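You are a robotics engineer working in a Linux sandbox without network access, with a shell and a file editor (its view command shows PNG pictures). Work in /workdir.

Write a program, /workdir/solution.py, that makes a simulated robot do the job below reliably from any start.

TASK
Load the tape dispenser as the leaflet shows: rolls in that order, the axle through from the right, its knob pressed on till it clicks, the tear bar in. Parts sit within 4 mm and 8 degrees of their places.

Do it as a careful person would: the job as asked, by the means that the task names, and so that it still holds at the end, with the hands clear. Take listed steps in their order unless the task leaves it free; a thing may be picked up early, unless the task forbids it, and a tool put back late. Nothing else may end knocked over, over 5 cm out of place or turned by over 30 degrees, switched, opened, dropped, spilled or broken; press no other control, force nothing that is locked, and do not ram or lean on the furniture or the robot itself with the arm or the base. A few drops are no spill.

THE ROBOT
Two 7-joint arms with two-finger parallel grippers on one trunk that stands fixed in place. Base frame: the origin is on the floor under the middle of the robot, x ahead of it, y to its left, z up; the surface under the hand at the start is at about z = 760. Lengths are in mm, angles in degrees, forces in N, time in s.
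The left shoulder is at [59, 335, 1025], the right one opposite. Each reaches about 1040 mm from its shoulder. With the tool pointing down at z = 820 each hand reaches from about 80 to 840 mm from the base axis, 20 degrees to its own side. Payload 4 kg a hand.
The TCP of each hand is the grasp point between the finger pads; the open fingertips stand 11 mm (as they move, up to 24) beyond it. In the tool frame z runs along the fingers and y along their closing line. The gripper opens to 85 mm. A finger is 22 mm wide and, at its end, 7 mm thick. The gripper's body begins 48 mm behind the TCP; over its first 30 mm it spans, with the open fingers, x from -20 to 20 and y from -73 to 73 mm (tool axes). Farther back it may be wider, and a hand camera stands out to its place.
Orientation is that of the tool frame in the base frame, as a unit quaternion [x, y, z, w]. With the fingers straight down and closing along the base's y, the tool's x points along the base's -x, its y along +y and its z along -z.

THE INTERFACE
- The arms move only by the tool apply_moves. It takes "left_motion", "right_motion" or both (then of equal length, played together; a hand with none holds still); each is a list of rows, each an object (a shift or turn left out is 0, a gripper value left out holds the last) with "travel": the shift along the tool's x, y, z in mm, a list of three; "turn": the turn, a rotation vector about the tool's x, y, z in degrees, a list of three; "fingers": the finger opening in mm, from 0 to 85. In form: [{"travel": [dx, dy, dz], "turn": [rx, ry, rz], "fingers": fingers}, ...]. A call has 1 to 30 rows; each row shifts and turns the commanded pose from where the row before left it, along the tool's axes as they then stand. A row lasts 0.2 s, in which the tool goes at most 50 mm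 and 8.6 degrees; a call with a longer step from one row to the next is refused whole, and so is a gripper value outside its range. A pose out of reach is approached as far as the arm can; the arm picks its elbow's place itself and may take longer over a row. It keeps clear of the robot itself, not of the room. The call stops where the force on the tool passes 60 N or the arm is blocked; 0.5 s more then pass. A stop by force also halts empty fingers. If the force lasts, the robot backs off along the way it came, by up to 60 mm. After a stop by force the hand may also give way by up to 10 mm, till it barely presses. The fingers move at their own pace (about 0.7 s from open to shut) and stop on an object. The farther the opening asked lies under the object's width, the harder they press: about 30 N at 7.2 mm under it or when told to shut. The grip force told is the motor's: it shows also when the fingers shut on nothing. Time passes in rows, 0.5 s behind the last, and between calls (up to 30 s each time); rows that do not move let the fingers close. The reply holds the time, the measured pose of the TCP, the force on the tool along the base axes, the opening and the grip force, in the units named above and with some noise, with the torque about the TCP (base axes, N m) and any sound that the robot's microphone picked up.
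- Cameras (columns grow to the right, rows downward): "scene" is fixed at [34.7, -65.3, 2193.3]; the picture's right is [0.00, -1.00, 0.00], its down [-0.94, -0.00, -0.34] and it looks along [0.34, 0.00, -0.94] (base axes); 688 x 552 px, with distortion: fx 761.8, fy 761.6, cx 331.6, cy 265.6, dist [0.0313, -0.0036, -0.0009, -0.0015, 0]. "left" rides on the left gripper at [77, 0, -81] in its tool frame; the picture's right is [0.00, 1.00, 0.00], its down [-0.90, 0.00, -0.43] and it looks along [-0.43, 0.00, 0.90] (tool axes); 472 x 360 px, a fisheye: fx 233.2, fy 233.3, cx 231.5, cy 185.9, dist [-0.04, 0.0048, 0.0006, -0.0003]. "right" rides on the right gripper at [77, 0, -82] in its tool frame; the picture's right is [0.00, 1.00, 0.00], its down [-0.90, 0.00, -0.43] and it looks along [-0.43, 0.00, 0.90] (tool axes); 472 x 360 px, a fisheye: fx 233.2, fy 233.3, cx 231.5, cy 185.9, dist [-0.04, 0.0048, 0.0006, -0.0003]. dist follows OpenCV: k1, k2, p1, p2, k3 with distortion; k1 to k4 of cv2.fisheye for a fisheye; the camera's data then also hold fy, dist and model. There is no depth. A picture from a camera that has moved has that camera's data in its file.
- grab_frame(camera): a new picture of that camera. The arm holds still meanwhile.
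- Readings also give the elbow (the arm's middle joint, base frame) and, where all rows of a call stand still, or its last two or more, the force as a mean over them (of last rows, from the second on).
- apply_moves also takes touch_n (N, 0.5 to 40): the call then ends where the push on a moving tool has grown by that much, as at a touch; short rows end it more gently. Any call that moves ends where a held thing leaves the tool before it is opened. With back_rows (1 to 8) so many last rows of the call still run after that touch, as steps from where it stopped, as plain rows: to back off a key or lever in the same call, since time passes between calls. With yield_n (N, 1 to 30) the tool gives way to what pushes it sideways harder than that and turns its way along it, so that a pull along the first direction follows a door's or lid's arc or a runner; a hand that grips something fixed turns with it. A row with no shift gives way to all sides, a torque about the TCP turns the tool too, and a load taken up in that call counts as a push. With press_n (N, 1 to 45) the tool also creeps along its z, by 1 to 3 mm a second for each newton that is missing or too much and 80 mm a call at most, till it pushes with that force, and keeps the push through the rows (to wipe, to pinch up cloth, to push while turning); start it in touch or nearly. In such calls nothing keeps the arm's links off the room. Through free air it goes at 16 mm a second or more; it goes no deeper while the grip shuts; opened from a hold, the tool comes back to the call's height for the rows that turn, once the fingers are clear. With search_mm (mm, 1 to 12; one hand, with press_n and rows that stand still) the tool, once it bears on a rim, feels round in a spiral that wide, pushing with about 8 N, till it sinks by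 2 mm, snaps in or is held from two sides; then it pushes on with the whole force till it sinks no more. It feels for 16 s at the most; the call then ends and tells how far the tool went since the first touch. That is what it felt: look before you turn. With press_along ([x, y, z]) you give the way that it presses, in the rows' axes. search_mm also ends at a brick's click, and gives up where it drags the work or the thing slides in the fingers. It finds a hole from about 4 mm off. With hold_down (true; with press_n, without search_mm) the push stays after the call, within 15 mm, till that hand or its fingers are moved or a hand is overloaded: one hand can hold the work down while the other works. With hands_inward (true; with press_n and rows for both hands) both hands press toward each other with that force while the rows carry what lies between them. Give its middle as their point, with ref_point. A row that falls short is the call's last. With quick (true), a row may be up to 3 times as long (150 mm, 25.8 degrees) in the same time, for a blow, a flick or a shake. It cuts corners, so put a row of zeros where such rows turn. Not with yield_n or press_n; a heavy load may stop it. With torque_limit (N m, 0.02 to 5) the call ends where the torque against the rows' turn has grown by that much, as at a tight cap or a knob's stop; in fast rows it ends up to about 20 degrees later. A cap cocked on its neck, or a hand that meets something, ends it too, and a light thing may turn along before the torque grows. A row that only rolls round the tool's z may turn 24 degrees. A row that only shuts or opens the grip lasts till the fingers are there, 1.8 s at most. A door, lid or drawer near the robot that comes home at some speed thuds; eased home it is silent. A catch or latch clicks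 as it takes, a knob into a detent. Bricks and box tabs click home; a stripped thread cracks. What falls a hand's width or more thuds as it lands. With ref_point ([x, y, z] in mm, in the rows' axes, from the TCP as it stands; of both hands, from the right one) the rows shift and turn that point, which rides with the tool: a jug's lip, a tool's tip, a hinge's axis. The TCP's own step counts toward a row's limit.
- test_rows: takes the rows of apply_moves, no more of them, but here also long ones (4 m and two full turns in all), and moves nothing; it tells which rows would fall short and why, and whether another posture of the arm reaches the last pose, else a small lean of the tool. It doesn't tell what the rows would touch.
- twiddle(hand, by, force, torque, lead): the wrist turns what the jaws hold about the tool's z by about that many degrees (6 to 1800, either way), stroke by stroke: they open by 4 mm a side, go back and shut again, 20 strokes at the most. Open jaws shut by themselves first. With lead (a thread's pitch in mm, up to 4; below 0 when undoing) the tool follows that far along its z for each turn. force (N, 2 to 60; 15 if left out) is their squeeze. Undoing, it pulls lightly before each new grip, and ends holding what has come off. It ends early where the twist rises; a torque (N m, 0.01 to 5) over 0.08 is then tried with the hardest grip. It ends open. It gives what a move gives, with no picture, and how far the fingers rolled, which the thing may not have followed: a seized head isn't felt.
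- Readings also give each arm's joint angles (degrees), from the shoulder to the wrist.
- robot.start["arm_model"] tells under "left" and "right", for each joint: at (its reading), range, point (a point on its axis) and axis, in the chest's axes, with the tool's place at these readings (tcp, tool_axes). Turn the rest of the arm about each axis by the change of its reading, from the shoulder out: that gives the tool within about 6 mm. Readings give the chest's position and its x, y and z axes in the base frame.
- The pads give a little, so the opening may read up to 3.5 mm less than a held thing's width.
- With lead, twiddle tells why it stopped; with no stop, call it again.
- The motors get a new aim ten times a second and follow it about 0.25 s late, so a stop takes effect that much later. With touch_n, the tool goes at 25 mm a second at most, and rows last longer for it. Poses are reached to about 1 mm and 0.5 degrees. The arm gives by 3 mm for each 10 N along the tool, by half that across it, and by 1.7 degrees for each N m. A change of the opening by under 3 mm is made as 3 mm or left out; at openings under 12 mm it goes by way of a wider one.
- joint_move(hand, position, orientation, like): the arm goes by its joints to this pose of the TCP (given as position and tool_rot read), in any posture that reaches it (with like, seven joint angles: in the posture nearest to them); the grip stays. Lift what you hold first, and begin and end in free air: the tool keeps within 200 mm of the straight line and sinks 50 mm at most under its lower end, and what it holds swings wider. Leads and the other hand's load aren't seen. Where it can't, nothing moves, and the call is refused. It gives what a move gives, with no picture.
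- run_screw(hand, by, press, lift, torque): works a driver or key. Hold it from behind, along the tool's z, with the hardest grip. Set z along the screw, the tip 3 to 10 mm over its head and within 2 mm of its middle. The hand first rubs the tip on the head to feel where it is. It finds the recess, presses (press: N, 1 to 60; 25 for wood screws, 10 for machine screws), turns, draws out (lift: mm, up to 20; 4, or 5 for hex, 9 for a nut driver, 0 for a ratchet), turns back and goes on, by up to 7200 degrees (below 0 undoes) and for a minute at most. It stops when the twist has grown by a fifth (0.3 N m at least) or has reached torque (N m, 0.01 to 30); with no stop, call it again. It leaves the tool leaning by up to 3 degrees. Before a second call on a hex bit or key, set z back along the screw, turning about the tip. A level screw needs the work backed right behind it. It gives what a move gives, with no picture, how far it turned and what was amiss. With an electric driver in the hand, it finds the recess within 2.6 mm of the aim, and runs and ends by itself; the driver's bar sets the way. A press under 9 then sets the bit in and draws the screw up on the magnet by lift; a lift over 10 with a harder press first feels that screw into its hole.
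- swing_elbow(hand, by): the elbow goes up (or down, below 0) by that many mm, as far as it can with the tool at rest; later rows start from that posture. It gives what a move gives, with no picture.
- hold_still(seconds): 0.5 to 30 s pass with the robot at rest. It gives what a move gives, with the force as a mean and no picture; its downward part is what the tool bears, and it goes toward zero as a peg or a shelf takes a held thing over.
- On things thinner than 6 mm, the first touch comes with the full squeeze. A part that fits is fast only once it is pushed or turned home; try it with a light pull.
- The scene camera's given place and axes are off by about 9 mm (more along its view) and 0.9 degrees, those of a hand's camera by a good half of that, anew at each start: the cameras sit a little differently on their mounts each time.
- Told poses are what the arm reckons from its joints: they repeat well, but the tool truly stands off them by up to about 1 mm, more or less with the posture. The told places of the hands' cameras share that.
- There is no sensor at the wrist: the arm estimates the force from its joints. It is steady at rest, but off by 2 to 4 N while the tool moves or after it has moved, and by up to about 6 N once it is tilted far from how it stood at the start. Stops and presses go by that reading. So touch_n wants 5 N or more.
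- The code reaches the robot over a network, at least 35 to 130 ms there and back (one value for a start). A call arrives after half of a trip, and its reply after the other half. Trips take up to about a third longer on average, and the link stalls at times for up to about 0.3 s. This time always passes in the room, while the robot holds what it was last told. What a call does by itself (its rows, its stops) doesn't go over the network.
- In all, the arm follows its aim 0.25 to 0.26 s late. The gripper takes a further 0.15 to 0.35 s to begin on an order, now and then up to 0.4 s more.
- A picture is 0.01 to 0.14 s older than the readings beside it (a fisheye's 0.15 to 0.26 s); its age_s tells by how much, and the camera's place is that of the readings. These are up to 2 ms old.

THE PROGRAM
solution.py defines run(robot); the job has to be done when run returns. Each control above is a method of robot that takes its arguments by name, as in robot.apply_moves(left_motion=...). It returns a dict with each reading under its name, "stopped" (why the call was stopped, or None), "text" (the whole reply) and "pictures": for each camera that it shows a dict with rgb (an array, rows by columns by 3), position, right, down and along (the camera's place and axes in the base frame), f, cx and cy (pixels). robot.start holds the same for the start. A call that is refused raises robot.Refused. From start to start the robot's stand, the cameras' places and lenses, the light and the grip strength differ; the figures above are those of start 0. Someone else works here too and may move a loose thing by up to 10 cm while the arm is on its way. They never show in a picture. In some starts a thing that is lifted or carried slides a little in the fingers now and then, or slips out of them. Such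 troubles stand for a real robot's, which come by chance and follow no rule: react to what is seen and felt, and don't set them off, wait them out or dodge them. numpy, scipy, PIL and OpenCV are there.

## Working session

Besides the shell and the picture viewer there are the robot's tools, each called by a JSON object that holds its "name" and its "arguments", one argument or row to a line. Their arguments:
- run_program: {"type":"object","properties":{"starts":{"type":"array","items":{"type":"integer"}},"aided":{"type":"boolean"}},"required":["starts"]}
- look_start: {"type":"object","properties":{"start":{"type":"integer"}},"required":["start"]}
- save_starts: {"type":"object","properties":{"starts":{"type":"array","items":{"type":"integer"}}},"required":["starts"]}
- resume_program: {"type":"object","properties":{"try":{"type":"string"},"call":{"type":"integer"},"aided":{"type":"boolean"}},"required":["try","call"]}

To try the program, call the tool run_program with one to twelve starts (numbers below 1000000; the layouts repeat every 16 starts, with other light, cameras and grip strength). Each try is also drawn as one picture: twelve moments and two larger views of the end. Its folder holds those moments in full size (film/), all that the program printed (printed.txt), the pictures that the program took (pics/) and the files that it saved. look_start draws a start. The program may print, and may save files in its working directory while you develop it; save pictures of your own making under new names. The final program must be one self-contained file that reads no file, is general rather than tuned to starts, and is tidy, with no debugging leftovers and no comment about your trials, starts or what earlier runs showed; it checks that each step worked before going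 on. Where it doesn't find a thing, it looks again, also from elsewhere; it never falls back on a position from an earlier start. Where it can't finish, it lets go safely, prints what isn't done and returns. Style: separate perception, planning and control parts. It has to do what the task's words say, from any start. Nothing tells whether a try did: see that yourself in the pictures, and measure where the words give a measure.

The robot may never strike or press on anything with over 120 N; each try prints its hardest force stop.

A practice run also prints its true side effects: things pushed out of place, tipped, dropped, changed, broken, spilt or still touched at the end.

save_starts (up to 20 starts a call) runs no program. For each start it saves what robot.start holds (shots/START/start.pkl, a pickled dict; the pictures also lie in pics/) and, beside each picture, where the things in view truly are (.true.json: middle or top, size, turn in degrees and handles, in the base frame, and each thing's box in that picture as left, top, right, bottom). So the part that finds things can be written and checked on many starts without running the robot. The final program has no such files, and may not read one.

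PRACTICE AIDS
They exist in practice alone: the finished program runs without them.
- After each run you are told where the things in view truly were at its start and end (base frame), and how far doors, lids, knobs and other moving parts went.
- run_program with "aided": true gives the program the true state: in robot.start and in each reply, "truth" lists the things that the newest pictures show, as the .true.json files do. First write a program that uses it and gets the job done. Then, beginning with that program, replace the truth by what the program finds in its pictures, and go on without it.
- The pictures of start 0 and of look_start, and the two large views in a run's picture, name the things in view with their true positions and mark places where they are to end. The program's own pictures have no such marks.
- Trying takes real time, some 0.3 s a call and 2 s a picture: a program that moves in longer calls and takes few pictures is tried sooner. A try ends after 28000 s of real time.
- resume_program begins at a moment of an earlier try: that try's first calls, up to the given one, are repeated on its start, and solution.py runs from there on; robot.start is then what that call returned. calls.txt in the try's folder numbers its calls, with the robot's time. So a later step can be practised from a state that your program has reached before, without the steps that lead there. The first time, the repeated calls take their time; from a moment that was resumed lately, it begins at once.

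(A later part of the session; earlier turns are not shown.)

```bash
cd /workdir && cat src/c_perception.py
```

```text
# ----------------------------------------------------------------------------------------------
# Perception: pictures and outline fitting
# ----------------------------------------------------------------------------------------------

class Thing:
    """Something with a shape and a pose. If it rides on a carrier, local is its pose on that."""

    def __init__(self, name, shape, pose=None):
        self.name, self.shape, self.local, self.carrier = name, shape, pose, None

    @property
    def pose(self):
        return self.carrier.pose @ self.local if self.carrier else self.local

    @pose.setter
    def pose(self, pose):
        self.local = inverse(self.carrier.pose) @ pose if self.carrier else pose

    @property
    def place(self):
        return self.pose[:3, 3]

    def put(self, local, carrier=None):
        self.local, self.carrier = local, carrier


def camera_mount(picture, tool):
    """A hand's camera as a thing whose pose is given in the tool frame."""
    axes = np.array([picture['right'], picture['down'], picture['along']], float).T
    return Thing('camera', [], inverse(tool) @ pose_of(picture['position'], Rotation.from_matrix(axes).as_matrix()))


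class Shot:
    """A picture of a hand's fisheye camera."""

    def __init__(self, picture, mount, tool, opening):
        self.mount = mount
        self.gripper = Thing('gripper', gripper_shape(opening), tool)
        self.focal = np.array([picture['f'], picture['fy']])
        self.centre = np.array([picture['cx'], picture['cy']])
        self.lens = np.r_[picture['dist'][3::-1], 1.0]
        rgb = picture['rgb'].astype(np.float32)
        self.linear = cv2.GaussianBlur((rgb / 255) ** 2.2, (0, 0), 0.6)
        self.log = np.log(cv2.GaussianBlur(rgb, (0, 0), 0.7) + 10)

    @property
    def camera(self):
        return self.gripper.pose @ self.mount.pose

    def project(self, points):
        local = carry(inverse(self.camera), points)
        radius = np.hypot(local[..., 0], local[..., 1]) + 1e-9
        angle = np.minimum(np.arctan2(radius, local[..., 2]), 1.8)
        spread = angle * np.polyval(self.lens, angle ** 2) / radius
        return local[..., :2] * spread[..., None] * self.focal + self.centre

    def shows(self, pixels, margin=4):
        """Which pixels lie in the picture and in the lens's circle."""
        size = np.array(self.log.shape[1::-1])
        return (np.all((pixels > margin) & (pixels < size - 1 - margin), axis=-1)
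                & (norm(pixels - self.centre, axis=-1) < size[0] / 2 - 4 - margin))

    def overlooks(self, points, steepness):
        """Whether all the points are in the picture, with the sine of the view's slope at least steepness."""
        return self.shows(self.project(points)).all() and unit(self.camera[:3, 3] - points)[:, 2].min() >= steepness

    def surfaces(self, points, things):
        """For each prism of the things, how far before the points the line of sight meets it."""
        eye = self.camera[:3, 3]
        rays, ranges = unit(points - eye), norm(points - eye, axis=-1)
        for thing in things:
            local_eye, local_rays = carry(inverse(thing.pose), eye), rays @ thing.pose[:3, :3]
            for prism in thing.shape:
                yield thing, prism, ranges - prism.distance(local_eye, local_rays)

    def uncovered(self, things=()):
        """A mask of the pixels that show neither the gripper nor one of the things."""
        rows, columns = np.indices(self.log.shape[:2])
        mask = self.shows(np.stack([columns, rows], axis=-1), 1).astype(np.float32)
        for thing in [self.gripper, *things]:
            for prism in thing.shape:
                pixels = self.project(carry(thing.pose, prism.points)).round().astype(np.int32)
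                cv2.fillConvexPoly(mask, cv2.convexHull(pixels), 0)
        return cv2.erode(mask, np.ones((3, 3)), borderValue=0)

    def colours(self, points, things=()):
        """The log colours at those of the points that are in free view."""
        pixels = self.project(points).reshape(1, -1, 2)
        return sample(self.log, pixels)[sample(self.uncovered(things), pixels) > 0.5]


def sample(image, pixels):
    pixels = pixels.astype(np.float32)
    return cv2.remap(image, pixels[..., 0], pixels[..., 1], cv2.INTER_LINEAR, borderMode=cv2.BORDER_REPLICATE)


class Outline:
    """Points of a thing's outline where a shot should show them."""
    STEP, EDGES = 0.5, 4

    def __init__(self, thing, shot, others=()):
        self.thing, self.shot = thing, shot
        eye = carry(inverse(thing.pose), shot.camera[:3, 3])
        pieces = [(*prism.outline(eye), prism.tint) for prism in thing.shape if prism.tint]
        points, tangents, outward = (np.vstack([piece[i] for piece in pieces]) @ thing.pose[:3, :3].T
                                     for i in range(3))
        points = points + thing.place
        tints = np.vstack([np.tile(piece[3], (len(piece[0]), 1)) for piece in pieces])

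        keep = shot.shows(shot.project(points))
        for owner, prism, ahead in shot.surfaces(points + 0.8 * outward, dict.fromkeys([thing, shot.gripper, *others])):
            keep &= ahead < 2
            if owner is thing and prism.tint:
                keep &= np.isinf(ahead) | np.any(tints != prism.tint, axis=1)
        self.points, self.outward, self.tints = points[keep], outward[keep], tints[keep]
        self.pixels = shot.project(self.points)
        self.across = shot.project(self.points + self.outward) - self.pixels
        self.along = unit(shot.project(self.points + tangents[keep]) - self.pixels)

    def edges(self, span):
        """For each point the best edges within span pixels: their outward offsets and strengths.

        Log colour tells which steps belong to the material; linear colour tells just where they are.
        """
        if not len(self.points):
            return np.zeros((2, 0, self.EDGES))
        steps = np.arange(-span - 3, span + 3.01, self.STEP)
        line = self.pixels[:, None] + steps[:, None] * unit(self.across)[:, None]
        log, linear = (sum(sample(image, line + k * self.along[:, None]) for k in (-1.5, 0, 1.5)) / 3
                       for image in (self.shot.log, self.shot.linear))
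        level = np.einsum('nsc,nc->ns', log, self.tints)
        rise = np.maximum(level[:, :-8] - level[:, 8:], 0) * self.shot.shows(line[:, 4:-4], 2)
        if span <= 3:
            level = np.einsum('nsc,nc->ns', linear, self.tints / (linear.mean(1) + 0.002))
        slope = level[:, 1:-3] - level[:, 3:-1] + level[:, :-4] - level[:, 4:]
        before, here, after = slope[:, 1:-3], slope[:, 2:-2], slope[:, 3:-1]
        peak = (here > before) & (here >= after) & (here > 0)
        bend = np.where(peak, 4 * here - 2 * (before + after), np.inf)
        offsets = steps[4:-4] + self.STEP * (after - before) / bend
        strengths = peak * rise ** 2 / (rise ** 2 + 0.6)
        best = np.argsort(-strengths, axis=1)[:, :self.EDGES]
        return np.array([np.take_along_axis(values, best, 1) for values in (offsets, strengths)])

    def confirmed(self):
        """For each point, from 0 to 1, how well the picture shows an edge right there."""
        return agreement(*self.edges(3), np.zeros(len(self.points)), 1.2).max(1)

    def sensitivity(self, target):
        """How many pixels each point moves outward for each part of a twist of the target."""
        if target is self.thing:
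            frame, sign = target.pose, 1
        elif target is self.shot.mount:
            frame, sign = self.shot.camera, -1
        else:
            return np.zeros((len(self.points), 6))
        arms, outward = carry(inverse(frame), self.points), self.outward @ frame[:3, :3]
        return sign * norm(self.across, axis=1)[:, None] * np.hstack([outward, np.radians(np.cross(arms, outward))])


def agreement(offsets, strengths, moved, tolerance):
    """How well each edge agrees with an outline that has moved by so many pixels."""
    return strengths * np.exp(-0.5 * ((offsets - moved[..., None]) / tolerance) ** 2)


def support(thing, shot, others=()):
    """How much of a thing's outline the picture confirms; small if little of it is in view.

    The ends count as much as the sides, so that a long thing can't slip along itself unnoticed.
    """
    outline = Outline(thing, shot, others)
    confirmed = outline.confirmed()
    ends = np.abs(outline.outward @ thing.pose[:3, 1]) > 0.5
    whole = confirmed.sum() / max(len(confirmed), 1)
    shares = [(confirmed[group].sum() + whole) / (group.sum() + 1) for group in (ends, ~ends)]
    return np.sqrt(np.prod(shares)) * min(len(confirmed) / 24, 1)


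def fit(freedom, views, others=(), search=True):
    """Move targets (things or camera mounts) till the outlines lie on the pictures' edges.

    freedom gives for each target how far off it may be, as a twist in its own frame; views are
    pairs of a thing and a shot. With search the whole range is tried first.
    """
    spreads = np.concatenate(list(freedom.values())).astype(float)
    free = spreads > 0
    total = np.zeros(free.sum())
    passes = [(None, (2.5, 2, 1.5))] * search + [(6, (2.5, 1.8, 1.3)), (3, (1.2, 0.8, 0.8))]
    for span, tolerances in passes:
        outlines = [Outline(thing, shot, others) for thing, shot in views]
        effect = np.vstack([np.hstack([outline.sensitivity(target) for target in freedom]) for outline in outlines])
        effect = effect[:, free] * spreads[free]
        if len(effect) < 6:
            return
        reach = span or np.clip(np.ceil(np.percentile(np.abs(effect).sum(1), 75)), 7, 40)
        offsets, strengths = np.concatenate([outline.edges(reach) for outline in outlines], axis=1)
        guesses = np.zeros((1, len(total))) if span else best_guesses(effect, offsets, strengths)
        change = settle(guesses, effect, offsets, strengths, tolerances, total)
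        total += change
        steps = np.zeros(len(spreads))
        steps[free] = change * spreads[free]
        for target, step in zip(freedom, steps.reshape(-1, 6)):
            target.pose = target.pose @ twist(step)


def best_guesses(effect, offsets, strengths):
    guesses = np.random.default_rng(0).uniform(-1, 1, (1500, effect.shape[1]))
    guesses[0] = 0
    some = slice(None, None, len(effect) // 120 + 1)
    scores = agreement(offsets[some], strengths[some], guesses @ effect[some].T, 2.5).max(2).sum(1)
    return guesses[np.argsort(-scores)[:12]]


def settle(guesses, effect, offsets, strengths, tolerances, total):
    """Robust least squares from each guess, in units of the spreads; gives the best result."""
    for tolerance in np.repeat(tolerances, 3):
        votes = agreement(offsets, strengths, guesses @ effect.T, tolerance)
        weights = votes.max(2)
        aims = np.sum(votes * offsets, axis=2) / (votes.sum(2) + 1e-9)
        stiffness = (effect.T * weights[:, None]) @ effect + 2 * np.eye(len(total))
        guesses = np.linalg.solve(stiffness, ((weights * aims) @ effect - 2 * total)[..., None])[..., 0]
    return guesses[agreement(offsets, strengths, guesses @ effect.T, tolerances[-1]).max(2).sum(1).argmax()]
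```

```bash
cd /workdir && cat src/d_finding.py
```

```text
# ----------------------------------------------------------------------------------------------
# Perception: finding the parts and reading the leaflet
# ----------------------------------------------------------------------------------------------

ROLL_FOOTPRINT = (ROLL_DIAMETER - 4, ROLL_WIDTH + 6)


def grid(xs, ys, z=0.0):
    xs, ys = np.meshgrid(xs, ys, indexing='ij')
    return np.stack([xs, ys, np.full(xs.shape, z)], axis=-1)


def blobs(shots, levels, masks, plane, extent, size, yaws, count):
    """Poses in a plane at which a rectangle of that size stands out in the level images, best first."""
    pitch = float(np.clip(min(size) / 8, 2, 6))
    inner = np.maximum(np.round(np.divide(size, 2 * pitch) - 0.5).astype(int), 0)
    margin, found = 3, []
    for yaw in yaws:
        frame = plane @ turn(yaw * Z)
        half = np.abs(turn(yaw * Z)[:2, :2].T) @ extent + np.divide(size, 2) + (margin + 1) * pitch
        points = grid(*(np.arange(-h, h, pitch) for h in half))
        total = weight = 0
        for shot, level, mask in zip(shots, levels, masks):
            pixels = shot.project(carry(frame, points))
            seen = sample(mask, pixels)
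            total, weight = total + seen * sample(level, pixels), weight + seen
        seen = np.minimum(weight, 1)
        level = total / (weight + 1e-6) * seen

        def mean(reach, offset=(0, 0)):
            window = (2 * int(reach[1]) + 1, 2 * int(reach[0]) + 1)
            share, value = (np.roll(cv2.blur(image, window), offset, (0, 1)) for image in (seen, level))
            return value / (share + 1e-3), share

        inside, visible = mean(inner)
        steps = []
        for reach, offset in (((1, inner[1]), (inner[0] + margin, 0)), ((inner[0], 1), (0, inner[1] + margin))):
            for sign in (-1, 1):
                outside, share = mean(reach, np.multiply(offset, sign))
                steps.append((inside - outside) * np.minimum(2 * share, 1))
        score = (np.minimum(*steps[:2]) + np.mean(steps, axis=0)) * np.clip(2.5 * visible - 1, 0, 1)
        score[np.any(np.abs(carry(turn(yaw * Z), points)[..., :2]) > extent, axis=-1)] = 0
        peaks = np.argwhere((score > 0.15) & (score >= cv2.dilate(score, np.ones((7, 7)))))
        found += [(score[i, j], frame @ shift(*points[i, j])) for i, j in peaks]
    poses = []
    for _, pose in sorted(found, key=first, reverse=True):
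        if len(poses) < count and all(norm(pose[:3, 3] - other[:3, 3]) > 20 for other in poses):
            poses.append(pose)
    return poses


def chroma(colours):
    """Log colours without their brightness."""
    return colours - np.mean(colours, axis=-1, keepdims=True)


def tape_colour(colours):
    """The colour of patterned tape: that of its part least like white."""
    whiteness = colours.min(1) - 2 * norm(chroma(colours + BOARD_COLOUR), axis=1)
    return np.median(colours[whiteness <= np.percentile(whiteness, 40)], axis=0)


def tape_tint(colour):
    direction = colour - 0.75 * colour.mean()
    return tuple(4 * direction / (direction @ direction) ** 0.75)


def colour_gap(one, other):
    """How unlike two colours are; hue counts most, as print and shade change the rest."""
    def features(colours):
        hue = chroma(colours + BOARD_COLOUR)
        strength = norm(hue, axis=-1, keepdims=True)
        return np.concatenate([hue / np.hypot(strength, 0.25), 0.3 * strength, 0.25 * colours.max(-1)[..., None]], -1)
    return norm(features(one) - features(other), axis=-1)


def match(gaps):
    """The best column for each row, the widest gap among them, and by how much any other choice is worse."""
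    rows, columns = linear_sum_assignment(gaps)
    rivals = []
    for pair in zip(rows, columns):
        without = gaps.copy()
        without[pair] = 10
        rivals.append(without[linear_sum_assignment(without)].sum())
    return columns, gaps[rows, columns].max(), min(rivals) - gaps[rows, columns].sum()


def calibrate_on_pads(mount, shots):
    """Find a camera's mount roughly, from where it sees its own gripper's pads."""
    views, told, results = [(shot.gripper, shot) for shot in shots], mount.pose, []
    for depth in (0, -12, 12, -24, 24):
        mount.pose = told @ shift(z=depth)
        fit({mount: (10, 10, 8, 0, 0, 1)}, views)
        results.append((np.mean([support(*view) for view in views]), mount.pose))
    mount.pose = max(results, key=first)[1]


class Part(Thing):
    """A thing that can be searched for.

    From above it covers its footprint, whose middle lies at middle in its own frame. At rest its
    origin is at one of the heights above the board, as a rule the first. An outline with less
    support than enough is not believed. Its home is where it rested before it was first lifted.
    """

    def __init__(self, name, shape, footprint, heights=(0.0,), middle=(0, 0, 0), enough=0.5):
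        super().__init__(name, shape)
        self.footprint, self.heights, self.middle = footprint, heights, np.array(middle, float)
        self.enough, self.home, self.lifted = enough, None, False

    def attitudes(self, pose):
        """Poses from which to fit the part if it has fallen about there."""
        return [shift(z=rise) @ pose for rise in sorted({a - b for a in self.heights for b in self.heights})]

    def leeway(self, size):
        """The spread for a fallen part that may be so far off."""
        return size, size, 0, size / 6, 0, size / 2


class Round(Part):
    """A short round part, which may fall any way up. Its colour is relative to the board's."""

    def __init__(self, name, shape, footprint, diameter, colour, enough):
        super().__init__(name, shape, footprint, (diameter / 2,), enough=enough)
        self.colour = colour

    def attitudes(self, pose):
        angles = [(0, 90), *itertools.product(range(0, 180, 30), [0]), *itertools.product(range(0, 360, 60), [55])]
        return [pose] + [upright(pose[:3, 3], yaw) @ turn(pitch * X) for yaw, pitch in angles]

    def leeway(self, size):
        return size, size, size, 2 * size, 0, 2 * size


def new_roll(colour):
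    return Round('roll', roll_shape(tape_tint(colour), tape_tint(-colour)), ROLL_FOOTPRINT, ROLL_DIAMETER, colour, 0.45)


class Scene:
    """What is known of the board and the parts."""

    def __init__(self):
        self.board = Part('board', [plate(BOARD_SIZE, 0, PALE_WOOD)], BOARD_SIZE, enough=0.3)
        self.stand = Part('stand', stand_shape(), (85, 2 * STAND_END), middle=(0, 0, 20), enough=0.4)
        self.axle = Part('axle', axle_shape(), (19, HEAD_LENGTH + SHAFT_LENGTH), (CRADLE_HEIGHT, HEAD_DIAMETER / 2),
                         middle=(0, SHAFT_LENGTH / 2, 0), enough=0.4)
        self.knob = Round('knob', knob_shape(), (KNOB_DIAMETER, KNOB_LENGTH + 4), KNOB_DIAMETER, KNOB_COLOUR, 0.5)
        self.bar = Part('tear bar', bar_shape(), (6, BAR_LENGTH), (BAR_HEIGHT / 2,), (0, 0, BAR_HEIGHT / 2), 0.42)
        self.surroundings = Thing('surroundings', surroundings_shape())
        self.surroundings.put(np.eye(4), self.board)
        self.rolls = []

    def parts(self, *but):
        """The parts whose poses are known."""
        every = [self.stand, self.axle, self.knob, self.bar, *self.rolls]
        return [part for part in every if part.pose is not None and part not in but]

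    def board_colour(self, shot):
        """The board's log colour in a shot; other colours are taken relative to it."""
        across, along = np.divide(BOARD_SIZE, 2) - 8
        points = carry(self.board.pose, grid(np.arange(-across, across, 8), np.arange(-along, along, 8)))
        colours = shot.colours(points, self.parts())
        if len(colours) < 10:
            colours = shot.log.reshape(-1, 3)
        return np.median(colours[colours.sum(1) >= np.median(colours.sum(1))], axis=0)

    def colour_at(self, pose, shot):
        """The colour of the tape of a roll at that pose, or None if it is hidden."""
        angles, ys = np.meshgrid(np.radians(np.arange(0, 360, 6)), np.linspace(-5, 5, 5))
        radial = np.stack([np.cos(angles), 0 * ys, np.sin(angles)], axis=-1).reshape(-1, 3)
        axial = np.where(ys.reshape(-1, 1) > 0, Y, -Y)
        points = carry(pose, np.vstack([radial * ROLL_DIAMETER / 2 + ys.reshape(-1, 1) * Y,
                                        radial * (ROLL_DIAMETER / 2 - 3) + axial * ROLL_WIDTH / 2]))
        outward = np.vstack([radial, axial]) @ pose[:3, :3].T
        lit = (np.sum(unit(shot.camera[:3, 3] - points) * outward, axis=1) > 0.25) & (outward[:, 2] > 0.6)
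        colours = shot.colours(points[lit]) if lit.any() else []
        return tape_colour(colours - self.board_colour(shot)) if len(colours) > 10 else None

    def looks_like(self, part, shot):
        """Whether the colour of a roll that is not held is its own rather than another roll's."""
        if part not in self.rolls or part.carrier not in (None, self.stand):
            return True
        colour = self.colour_at(part.pose, shot)
        if colour is None:
            return False
        gaps = {roll: colour_gap(colour, roll.colour) for roll in self.rolls}
        return gaps[part] < min(0.5, min(gaps.values()) + 0.05)

    def knob_is_reversed(self, shot):
        """Whether the shot shows the bore in the end that was taken to be closed, or none in the open one."""
        facing = unit(shot.camera[:3, 3] - self.knob.place) @ self.knob.pose[:3, 1]
        face = self.knob.pose @ shift(y=np.sign(facing) * KNOB_LENGTH / 2)
        circle = np.array([carry(turn(angle * Y), X) for angle in range(0, 360, 20)])
        middle, rim = (shot.colours(carry(face, radius * circle)) for radius in (2, 9))
        if abs(facing) < 0.2 or min(len(middle), len(rim)) < 9:
            return False
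        return (np.median(middle, axis=0).mean() < np.median(rim, axis=0).mean() - 0.2) == (facing > 0)

    def resting(self, part):
        """The pose in which a part would rest, the right way up, where it now is."""
        return upright((*part.place[:2], self.board.place[2] + part.heights[0]), heading(part.pose))

    def on_stand(self, part):
        place = carry(inverse(self.stand.pose), part.place)
        return part.carrier in (None, self.stand) and np.all(2 * np.abs(place[:2]) < self.stand.footprint)

    def best_fit(self, part, shots, poses, spread, pool=np.mean):
        """Fit a part from each of the poses; gives the best support, pooled over the shots, and its pose."""
        before, results, others = part.local, [(0.0, None)], self.parts()
        for part.pose in poses:
            if part in self.rolls:
                part.shape[0].tint = tape_tint(part.colour - STAND_ON_BOARD * self.on_stand(part))
            fit({part: spread}, [(part, shot) for shot in shots], others)
            if self.looks_like(part, shots[0]):
                results.append((pool([support(part, shot, others) for shot in shots]), part.pose))
        part.local = before
        return max(results, key=first)

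    def track(self, part, shots, spread, poses=None, pool=np.mean):
        """Fit a part near where it was, or near the poses; if that fails, its pose stays as it was."""
        quality, pose = self.best_fit(part, shots, [part.pose] if poses is None else poses, spread, pool)
        if quality >= part.enough:
            part.pose = pose
        return quality >= part.enough

    def spots_by_shape(self, part, shots, yaws, margin, steepness=0.6):
        """Poses on the board, or up to margin beside it, at which the shots show a part's footprint whole."""
        tint, ends = np.float32(part.shape[0].tint), np.outer((-0.5, 0.5), part.footprint[1] * Y)
        levels = [np.clip((shot.log - self.board_colour(shot)) @ tint, -1, 3) for shot in shots]
        masks = [shot.uncovered(other for other in self.parts(part) if other.carrier is not part) for shot in shots]
        poses = blobs(shots, levels, masks, self.board.pose @ shift(z=part.heights[0] + part.middle[2]),
                      np.divide(BOARD_SIZE, 2) + margin, part.footprint, yaws, 5)
        return [pose @ shift(*-part.middle) for pose in poses
                if any(shot.overlooks(carry(pose, ends), steepness) for shot in shots)]

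    def spots_by_colour(self, part, shot, margin):
        """The same for patches of a part's colour, the largest ones first."""
        across, along = np.divide(BOARD_SIZE, 2) + margin
        plane = self.board.pose @ shift(z=part.heights[0])
        points = carry(plane, grid(np.arange(-across, across, 2), np.arange(-along, along, 2)))
        pixels = shot.project(points)
        alike = colour_gap(sample(shot.log, pixels) - self.board_colour(shot), part.colour) < 0.22
        alike = np.uint8(alike & (sample(shot.uncovered(), pixels) > 0.5))
        stats = cv2.connectedComponentsWithStats(cv2.morphologyEx(alike, cv2.MORPH_CLOSE, np.ones((3, 3))))[2][1:]
        places = [points[top + height // 2, left + width // 2]
                  for left, top, width, height, area in stats[np.argsort(-stats[:, 4])] if 30 < area < 1500]
        return [shift(*place) for place in places if shot.overlooks(place[None], 0.6)][:5]

    def seek(self, part, shots, yaws, steepness=0.6):
        """Search the shots for a part that rests on the board, turned by one of the yaws, like best_fit."""
        width, length = part.footprint
        return self.best_fit(part, shots, self.spots_by_shape(part, shots, yaws, width / 2 - 17, steepness),
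                             (10, 8 + length / 15, 0, 0, 0, 2 + 300 / length), max)

    def seek_fallen(self, part, shot):
        """The same for a part that may lie anyhow, also beside the board or on something else."""
        if isinstance(part, Round):
            spots = self.spots_by_colour(part, shot, 70)
        else:
            spots = self.spots_by_shape(part, [shot], range(0, 360, 4), 20)
        return self.best_fit(part, [shot], [pose for spot in spots for pose in part.attitudes(spot)], part.leeway(12))

    def find_board(self, shots):
        levels = [shot.log @ np.float32(PALE_WOOD) for shot in shots]
        poses = blobs(shots, levels, [shot.uncovered() for shot in shots], shift(600, 0, SURFACE + BOARD_THICKNESS),
                      (300, 400), BOARD_SIZE, range(-15, 16, 3), 3)
        return self.track(self.board, shots, (15, 25, 0, 0, 0, 3), poses, max)

    def calibrate(self, mount, shots):
        """Refine a camera's mount and the stand's pose together; true if the shots bear them out."""
        views = [(self.stand, shot) for shot in shots]
        fit({self.stand: (10, 10, 8, 0, 0, 5)}, views)
        for _ in range(2):
            fit({mount: (3, 3, 3, 1, 1, 1), self.stand: (5, 5, 5, 0, 0, 3)},
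                views + [(shot.gripper, shot) for shot in shots], search=False)
        return min(support(*view) for view in views[-2:]) >= self.stand.enough

    def level(self, height):
        """Set the height of the board's top."""
        for thing in (self.board, self.stand):
            thing.pose = upright((*thing.place[:2], height), heading(thing.pose))

    def find_rolls(self, shot):
        """Add the rolls that stand on the board right under the camera; true if there was a new one."""
        board, known = self.board_colour(shot), len(self.rolls)
        level = 4 * norm(chroma(shot.log - board), axis=2) + 2 * np.maximum((board - shot.log).min(2) - 0.4, 0)
        plane, inner = self.board.pose @ shift(z=ROLL_DIAMETER / 2), np.divide(BOARD_SIZE, 2) - 15
        for pose in blobs([shot], [np.minimum(level, 2)], [shot.uncovered(self.parts())], plane, inner,
                          ROLL_FOOTPRINT, [0], 14):
            if abs(unit(shot.camera[:3, 3] - pose[:3, 3]) @ plane[:3, 1]) > 0.37:
                continue
            roll = self.roll_near(pose, shot)
            if (roll and np.all(np.abs(carry(inverse(plane), roll.place)[:2]) < inner)
                    and all(norm(roll.place - part.place) > 22 for part in self.parts())):
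                self.rolls.append(roll)
        return len(self.rolls) > known

    def roll_near(self, pose, shot):
        """The roll, of whatever colour, that stands about there; or None."""
        for spread, enough in (((8, 10, 0, 0, 0, 12), 0.3), ((3, 3, 0, 0, 0, 5), 0.5)):
            colour = self.colour_at(pose, shot)
            if colour is None:
                return None
            roll = new_roll(colour)
            quality, pose = self.best_fit(roll, [shot], [pose], spread)
            if quality < enough:
                return None
        roll.put(pose)
        return roll

    def read_leaflet(self, shot):
        """The rolls, from left to right, as the leaflet's picture from above shows them; None if in doubt."""
        footprint = np.multiply(self.stand.footprint, PRINT_SCALE)
        panel = Part('panel', [plate(footprint, 0, PRINT)], footprint, enough=0.6)
        slope = self.board.pose @ shift(BOARD_SIZE[0] / 2 + LEAFLET_GAP, 0, -BOARD_THICKNESS)
        slope = slope @ turn(-LEAFLET_SLOPE * Y)
        poses = blobs([shot], [shot.log @ np.float32(PRINT)], [shot.uncovered()], slope @ shift(x=130), (130, 600),
                      footprint, [0], 4)
        if not self.track(panel, [shot], (8, 8, 12, 0, 4, 3), poses):
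            return None
        margins = grid(footprint[0] / 2 * np.array([-1.3, -1.2, 1.2, 1.3]), np.arange(-50, 50, 2))
        spots = [PRINT_SCALE * grid(HOLE_X + np.arange(-17, 18, 2), y + np.arange(-4, 5)) for y in SLOT_YS]
        paper, *patches = (shot.colours(carry(panel.pose, points)) for points in (margins, *spots))
        if min(map(len, (paper, *patches))) < 50:
            return None
        colours = [tape_colour(patch - np.median(paper, axis=0) + PAPER_ON_BOARD) for patch in patches]
        chosen, worst, margin = match(np.array([[colour_gap(colour, roll.colour) for roll in self.rolls]
                                                for colour in colours]))
        return [self.rolls[index] for index in chosen] if worst < 0.4 and margin > 0.06 else None
```

```bash
cd /workdir && cat src/e_planning.py src/f_control.py
```

```text
# ----------------------------------------------------------------------------------------------
# Planning: seats, grips and tool poses
# ----------------------------------------------------------------------------------------------

SIDES = {'left': 1, 'right': -1}
DOWN = turn(180 * Y)
WRIST_TO_TCP, EASY_REACH = 309.5, 700.0
CLEAR_HEIGHT = SURFACE + 130
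SIGHT = carry(turn(-15 * Y), Z)

ROLL_SEATS = [shift(HOLE_X, y, HOLE_Z + 0.5) for y in SLOT_YS]
AXLE_SEAT = shift(HOLE_X, -STAND_END - HEAD_LENGTH / 2, HOLE_Z)
HEAD_TO_KNOB = HEAD_LENGTH / 2 + SHAFT_LENGTH + KNOB_LENGTH / 2
KNOB_SEAT = shift(y=HEAD_TO_KNOB) @ AXLE_SEAT
BAR_SEAT = shift(GROOVE_X, 0, GROOVE_FLOOR + BAR_HEIGHT / 2)

# The fingers close along a part's x. The TCP stays depth short of the part's origin, and offset
# along its y. The tool may spin about the part's y, by another angle at each end of the way, and
# lean about its x. The steep leans serve for a part that has fallen over, and call for a new grip.
# Widths: of the part, and the openings to come with, to hold and to let go.
Grip = namedtuple('Grip', 'hands yaws depth offset spin lean steep width opening squeeze release')
ROLL_GRIP = Grip(('left', 'right'), (90, 270), 16, 0, 24, 15, (75, 90, 105), ROLL_DIAMETER, 60, 38, 54)
AXLE_GRIP = Grip(('right',), (270,), 14, -2, 30, 0, (), HEAD_DIAMETER, 48, 0, 44)
KNOB_GRIP = Grip(('left',), (270,), 18, 2, 40, 0, (25, 45), KNOB_DIAMETER, 44, 0, 44)
BAR_GRIP = Grip(('left', 'right'), (270, 90), 24, 0, 0, 20, (), BAR_THICKNESS, 24, 0, 16)
HEAD_GRIP = AXLE_GRIP._replace(offset=-3.5)
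STOP_GRIP = KNOB_GRIP._replace(depth=14, opening=36)
GRIPS = {'roll': ROLL_GRIP, 'axle': AXLE_GRIP, 'knob': KNOB_GRIP, 'tear bar': BAR_GRIP}
DETOUR, MAX_TILT = 100.0, 50.0
CAMERA_HOUSING = box((55, 100), (-22, 22), (-110, -65), None)


def shoulder(hand):
    return np.array([59.0, 335.0 * SIDES[hand], 1025.0])


def bearing(hand, tool):
    x, y, _ = tool[:3, 3] - shoulder(hand)
    return np.degrees(np.arctan2(y, x))


def overreach(hand, tool):
    """How far the wrist would be beyond easy reach, with the tool there or a little higher."""
    wrist = carry(tool, -WRIST_TO_TCP * Z) - shoulder(hand)
    return max(norm(wrist), norm(wrist + 70 * Z), EASY_REACH) - EASY_REACH


def coordinates(hand, tool):
    """A tool pose as position, tilt from straight down, and a yaw within the wrist's range."""
    axis = np.cross(tool[:3, 2], Z)
    tilt = unit(axis) * np.degrees(np.arctan2(norm(axis), -tool[2, 2]))
    yaw = heading(turn(-tilt) @ tool @ DOWN)
    return np.r_[tool[:3, 3], tilt, bearing(hand, tool) + (yaw - bearing(hand, tool)) % 360]


def tool_pose(values):
    return shift(*values[:3]) @ turn(values[3:6]) @ turn(values[6] * Z) @ DOWN


def straight_way(hand, start, end, step):
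    """Tool poses from start to end, each at most a row apart; a long turn begins with quick rolls."""
    start, end = coordinates(hand, start), coordinates(hand, end)
    rows = max(norm(end[:3] - start[:3]) / step, norm(end[3:6] - start[3:6]) / 6, 1)
    way = []
    while abs(end[6] - start[6]) > 5 * rows + 22:
        start[6] += 22 * np.sign(end[6] - start[6])
        way.append(tool_pose(start))
    rows = int(np.ceil(max(rows, (norm(end[3:6] - start[3:6]) + abs(end[6] - start[6])) / 8.2)))
    return way + [tool_pose(start + (end - start) * k / rows) for k in range(1, rows + 1)]


def raised(pose, height):
    return shift(z=max(height - pose[2, 3], 0)) @ pose


def mid_posture(hand, tool):
    """Joint angles, far from their limits, that bring the tool about there."""
    towards, side = bearing(hand, tool), SIDES[hand]
    return [-side * towards, 40, 0, 70, 0, 70, side * (180 + towards - coordinates(hand, tool)[6])]


def parking_pose(hand, yaw):
    return tool_pose(np.r_[400, 330 * SIDES[hand], SURFACE + 240, 0, 0, 0, yaw])


def view_pose(hand, mount, target, distance, yaw, tilt=0):
    """A tool pose that shows the target from so far, tipped ahead by tilt and outward as reach needs."""
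    outward = unit(np.cross(target - shoulder(hand), Z))
    poses = [shift(*target) @ turn(more * outward) @ turn(-tilt * Y) @ turn(yaw * Z) @ DOWN
             @ shift(*(-distance * SIGHT - mount.place)) for more in range(0, 55, 3)]
    return min(poses, key=lambda pose: overreach(hand, pose))


def hold_pose(grip, lean):
    """The pose of a part in the tool frame when it is gripped."""
    return inverse(shift(y=grip.offset) @ turn(lean * X) @ turn(grip.yaws[0] * Z) @ DOWN @ shift(z=-grip.depth))


def spin_for(hand, grip, pose, hold):
    """The least spin that lets a hand hold a part at a pose; and its cost, which grows fast beyond reach."""
    outward = -1 if pose[:3, 0] @ (pose[:3, 3] - shoulder(hand)) > 0 else 1
    cost, spin = min((spin + 2 * overreach(hand, pose @ turn(outward * spin * Y) @ inverse(hold)), spin)
                     for spin in range(0, grip.spin + 1, 2))
    return turn(outward * spin * Y), cost


def tool_for(hand, grip, pose, hold):
    """The tool pose that has a part at a pose."""
    return pose @ spin_for(hand, grip, pose, hold)[0] @ inverse(hold)


def tilt_of(tool):
    return np.degrees(np.arccos(np.clip(-tool[2, 2], -1, 1)))


def route(hand, part, hold, seats):
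    """How a part that is held so gets to its seats: the cost, and 'carry', 'hand over' or 'put back'."""
    grip, lean = GRIPS[part.name], np.degrees(np.arcsin(min(abs(hold[2, 1]), 1)))
    if lean > MAX_TILT + 5:
        return DETOUR, 'hand over'
    routes = [(DETOUR + lean + spin_for(hand, grip, part.home, hold)[1], 'put back')]
    if hand in grip.hands and lean < grip.lean + 18:
        routes.append((0.5 * lean + max(spin_for(hand, grip, seat, hold)[1] for seat in seats), 'carry'))
    return min(routes)


def effort(hand, tool, liked_yaw):
    """The cost of a tool pose: for tilt, reach and the wrist's turn."""
    yaw = coordinates(hand, tool)[6]
    near_stop = abs(yaw - bearing(hand, tool) - 180) > 160
    return tilt_of(tool) + 2 * overreach(hand, tool) + 0.03 * abs(yaw - liked_yaw) + 2 * DETOUR * near_stop


def overlap(one, other):
    """How deep two things reach into each other; below 0 if they are apart."""
    depths = []
    for solid, visitor in ((one, other), (other, one)):
        points = carry(inverse(solid.pose) @ visitor.pose, np.vstack([prism.points for prism in visitor.shape]))
        depths += [prism.depth(points) for prism in solid.shape]
    return max(depths)


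def grasps(part, seats, favourite, twirl):
    """Ways to take a part: the cost, the hand, the part's pose in it, and the tool's pose on the part."""
    grip = GRIPS[part.name]
    symmetries = [turn((yaw - grip.yaws[0]) * Z) @ turn(spin * Y)
                  for yaw in grip.yaws for spin in range(0, 360 if grip.spin else 1, 4)]
    leans = [*range(-grip.lean, grip.lean + 1, 5), *grip.steep, *np.negative(grip.steep)]
    for hand, lean in itertools.product(SIDES, leans):
        hold = hold_pose(grip, lean)
        onward = route(hand, part, hold, seats)[0] + 12 * (hand != favourite)
        for approach in symmetries @ inverse(hold):
            tool = part.pose @ approach
            if tilt_of(tool) < MAX_TILT:
                yield onward + effort(hand, tool, (grip.yaws[0] + twirl) % 360), hand, hold, approach


def choose_grasp(part, seats, obstacles, favourite, twirl):
    """The best of the grasps that leave the gripper some room, without its cost; None if there is none."""
    gripper = Thing('gripper', gripper_shape(GRIPS[part.name].opening) + [CAMERA_HOUSING])
    least, choice = 4 * DETOUR, None
    for cost, hand, hold, approach in sorted(grasps(part, seats, favourite, twirl), key=first):
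        if cost >= least:
            break
        gripper.pose = part.pose @ approach
        depth = max(overlap(gripper, obstacle) for obstacle in obstacles)
        cost += 20 * max(depth + 2, 0)
        if depth < 3 and cost < least:
            least, choice = cost, (hand, hold, approach)
    return choice


def meeting_pose(taker, board):
    """Where a roll changes hands: over the board, with each hand coming from its own side."""
    side = SIDES[taker]
    return shift(board[0, 3], 0, SURFACE + 160) @ turn(-45 * side * X) @ turn(90 * (side + 1) * Z)


def offering_pose(giver, meeting, hold):
    """The tool pose that has a roll there, held along its axis, with the fingers across the taker's."""
    tools = [meeting @ turn(flip * Z) @ turn(spin * Y) @ inverse(hold) for flip in (0, 180) for spin in (90, -90)]
    return min((tool for tool in tools if tool[:3, 2] @ meeting[:3, 1] < 0), key=lambda tool: effort(giver, tool, 180))


# ----------------------------------------------------------------------------------------------
# Control: the arms
# ----------------------------------------------------------------------------------------------

class Setback(Exception):
    """A step has not worked."""


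class Rig:
    """Both arms and the robot's latest readings."""

    def __init__(self, robot):
        self.robot, self.readings = robot, robot.start
        self.arms = {hand: Arm(self, hand) for hand in SIDES}

    def call(self, control, **arguments):
        try:
            reply = getattr(self.robot, control)(**arguments)
        except self.robot.Refused as refusal:
            raise Setback(f'{control} was refused: {refusal}') from None
        if 'left_position' in reply:
            self.readings = reply
        return reply

    def resume(self):
        """Plan on from where the tools are."""
        for arm in self.arms.values():
            arm.aim, arm.rows = arm.pose, []

    def move(self, **options):
        """Play the rows that the arms have queued; gives the reason if they were stopped."""
        busy = [arm for arm in self.arms.values() if arm.rows]
        count = max((len(arm.rows) for arm in busy), default=0)
        motions = {f'{arm.hand}_motion': arm.rows + [STILL] * (count - len(arm.rows)) for arm in busy}
        for arm in busy:
            arm.rows = []
        for start in range(0, count, 30):
            chunk = {name: rows[start:start + 30] for name, rows in motions.items()}
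            stopped = self.call('apply_moves', **chunk, **options)['stopped']
            if stopped:
                self.resume()
                return stopped
        return None

    def go(self):
        """Play the queued rows, which should meet nothing."""
        stopped = self.move()
        if stopped:
            raise Setback(stopped)

    def squeeze(self, force, rows):
        """Press the hands toward each other; true if something snapped home."""
        left, right = self.arms['left'], self.arms['right']
        middle = carry(inverse(right.pose), left.pose[:3, 3]) / 2
        reply = self.call('apply_moves', left_motion=[STILL] * rows, right_motion=[STILL] * rows,
                          press_n=force, hands_inward=True, ref_point=middle.tolist())
        self.resume()
        return 'snap' in str(reply.get('heard'))


STILL = {'travel': [0, 0, 0]}


class Arm:
    """One arm with its gripper and camera. aim is the tool pose that its queued rows lead to."""

    def __init__(self, rig, hand):
        self.rig, self.hand = rig, hand
        self.aim, self.rows = self.pose, []
        self.mount = camera_mount(rig.readings['pictures'][hand], self.pose)

    def reading(self, name):
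        return self.rig.readings[f'{self.hand}_{name}']

    @property
    def pose(self):
        return pose_of(self.reading('position'), Rotation.from_quat(self.reading('tool_rot')).as_matrix())

    def shot(self, reply):
        return Shot(reply['pictures'][self.hand], self.mount, self.pose, self.reading('width'))

    def look(self):
        return self.shot(self.rig.call('grab_frame', camera=self.hand))

    def holds(self, grip):
        return abs(self.reading('width') - grip.width) < 2.5

    def is_at(self, goal):
        miss = step_between(self.pose, goal)
        return norm(miss[:3]) < 4 and norm(miss[3:]) < 2

    def to(self, goal, step=48.0):
        """Queue a straight move."""
        for pose in straight_way(self.hand, self.aim, goal, step):
            row = step_between(self.aim, pose)
            row = np.r_[row[:3].round(1), row[3:].round(2)]
            self.rows.append({'travel': row[:3].tolist(), 'turn': row[3:].tolist()})
            self.aim = self.aim @ twist(row)
        return self

    def fingers(self, opening):
        """Queue a row that only moves the fingers."""
        self.rows.append({'fingers': opening})
        return self

    def go(self):
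        self.rig.go()

    def land(self, goal):
        """Go straight to a goal in free air and rest there.

        The arm ignores the smallest changes of its aim, so the last row is made a sizeable one.
        """
        detour = shift(z=3) @ goal @ turn(1.5 * Z)
        self.to(detour).to(goal).rows.append(STILL)
        self.go()
        if self.is_at(goal):
            self.aim = self.pose
        return self.is_at(goal)

    def travel(self, goal, opening=None):
        """Go to a goal over the top of everything; if the arm falls short, in another posture."""
        way = step_between(self.aim, goal)
        if norm(way[:2]) > 15 or norm(way[3:]) > 10:
            self.rise()
            if goal[2, 3] < CLEAR_HEIGHT - 1:
                self.to(raised(goal, CLEAR_HEIGHT))
        if opening is not None and abs(self.reading('width') - opening) > 2:
            if not self.rows:
                self.to(shift(z=3) @ goal)
            self.rows[0]['fingers'] = opening
        if not self.land(goal):
            self.to(raised(self.aim, CLEAR_HEIGHT + 90)).go()
            self.swing_to(raised(goal, CLEAR_HEIGHT + 70))
            if not self.land(goal):
                raise Setback(f'the {self.hand} arm does not reach')

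    def rise(self):
        """Queue a move straight up to the clear height."""
        if self.aim[2, 3] < CLEAR_HEIGHT - 1:
            self.to(raised(self.aim, CLEAR_HEIGHT), 35)
        return self

    def swing_to(self, goal):
        """Go to a high goal by the joints, into a posture that leaves room both ways."""
        self.rig.call('joint_move', hand=self.hand, position=goal[:3, 3].tolist(),
                      orientation=Rotation.from_matrix(goal[:3, :3]).as_quat().tolist(),
                      like=mid_posture(self.hand, goal))
        self.aim = self.pose

    def feel(self, goal, force):
        """Go straight to a goal, but stop at a touch; gives how far short of it the tool is."""
        self.to(goal, 5)
        self.rig.move(touch_n=force)
        return norm(self.pose[:3, 3] - goal[:3, 3])

    def search_down(self, force, width):
        """Feel round for an opening under what is held, and press it in."""
        self.rows = [STILL] * 2
        self.rig.move(press_n=force, search_mm=width, press_along=(-self.pose[2, :3]).tolist())
        self.rig.resume()

    def let_go(self, opening, distance):
        """Open the fingers, draw them back and rest there."""
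        self.fingers(opening).to(self.aim @ shift(z=-distance), 28).rows.append(STILL)
        self.go()

    def park(self):
        goal = parking_pose(self.hand, np.clip(coordinates(self.hand, self.aim)[6], 90, 270))
        if norm(goal[:3, 3] - self.aim[:3, 3]) > 5:
            self.rise().to(goal).go()
```

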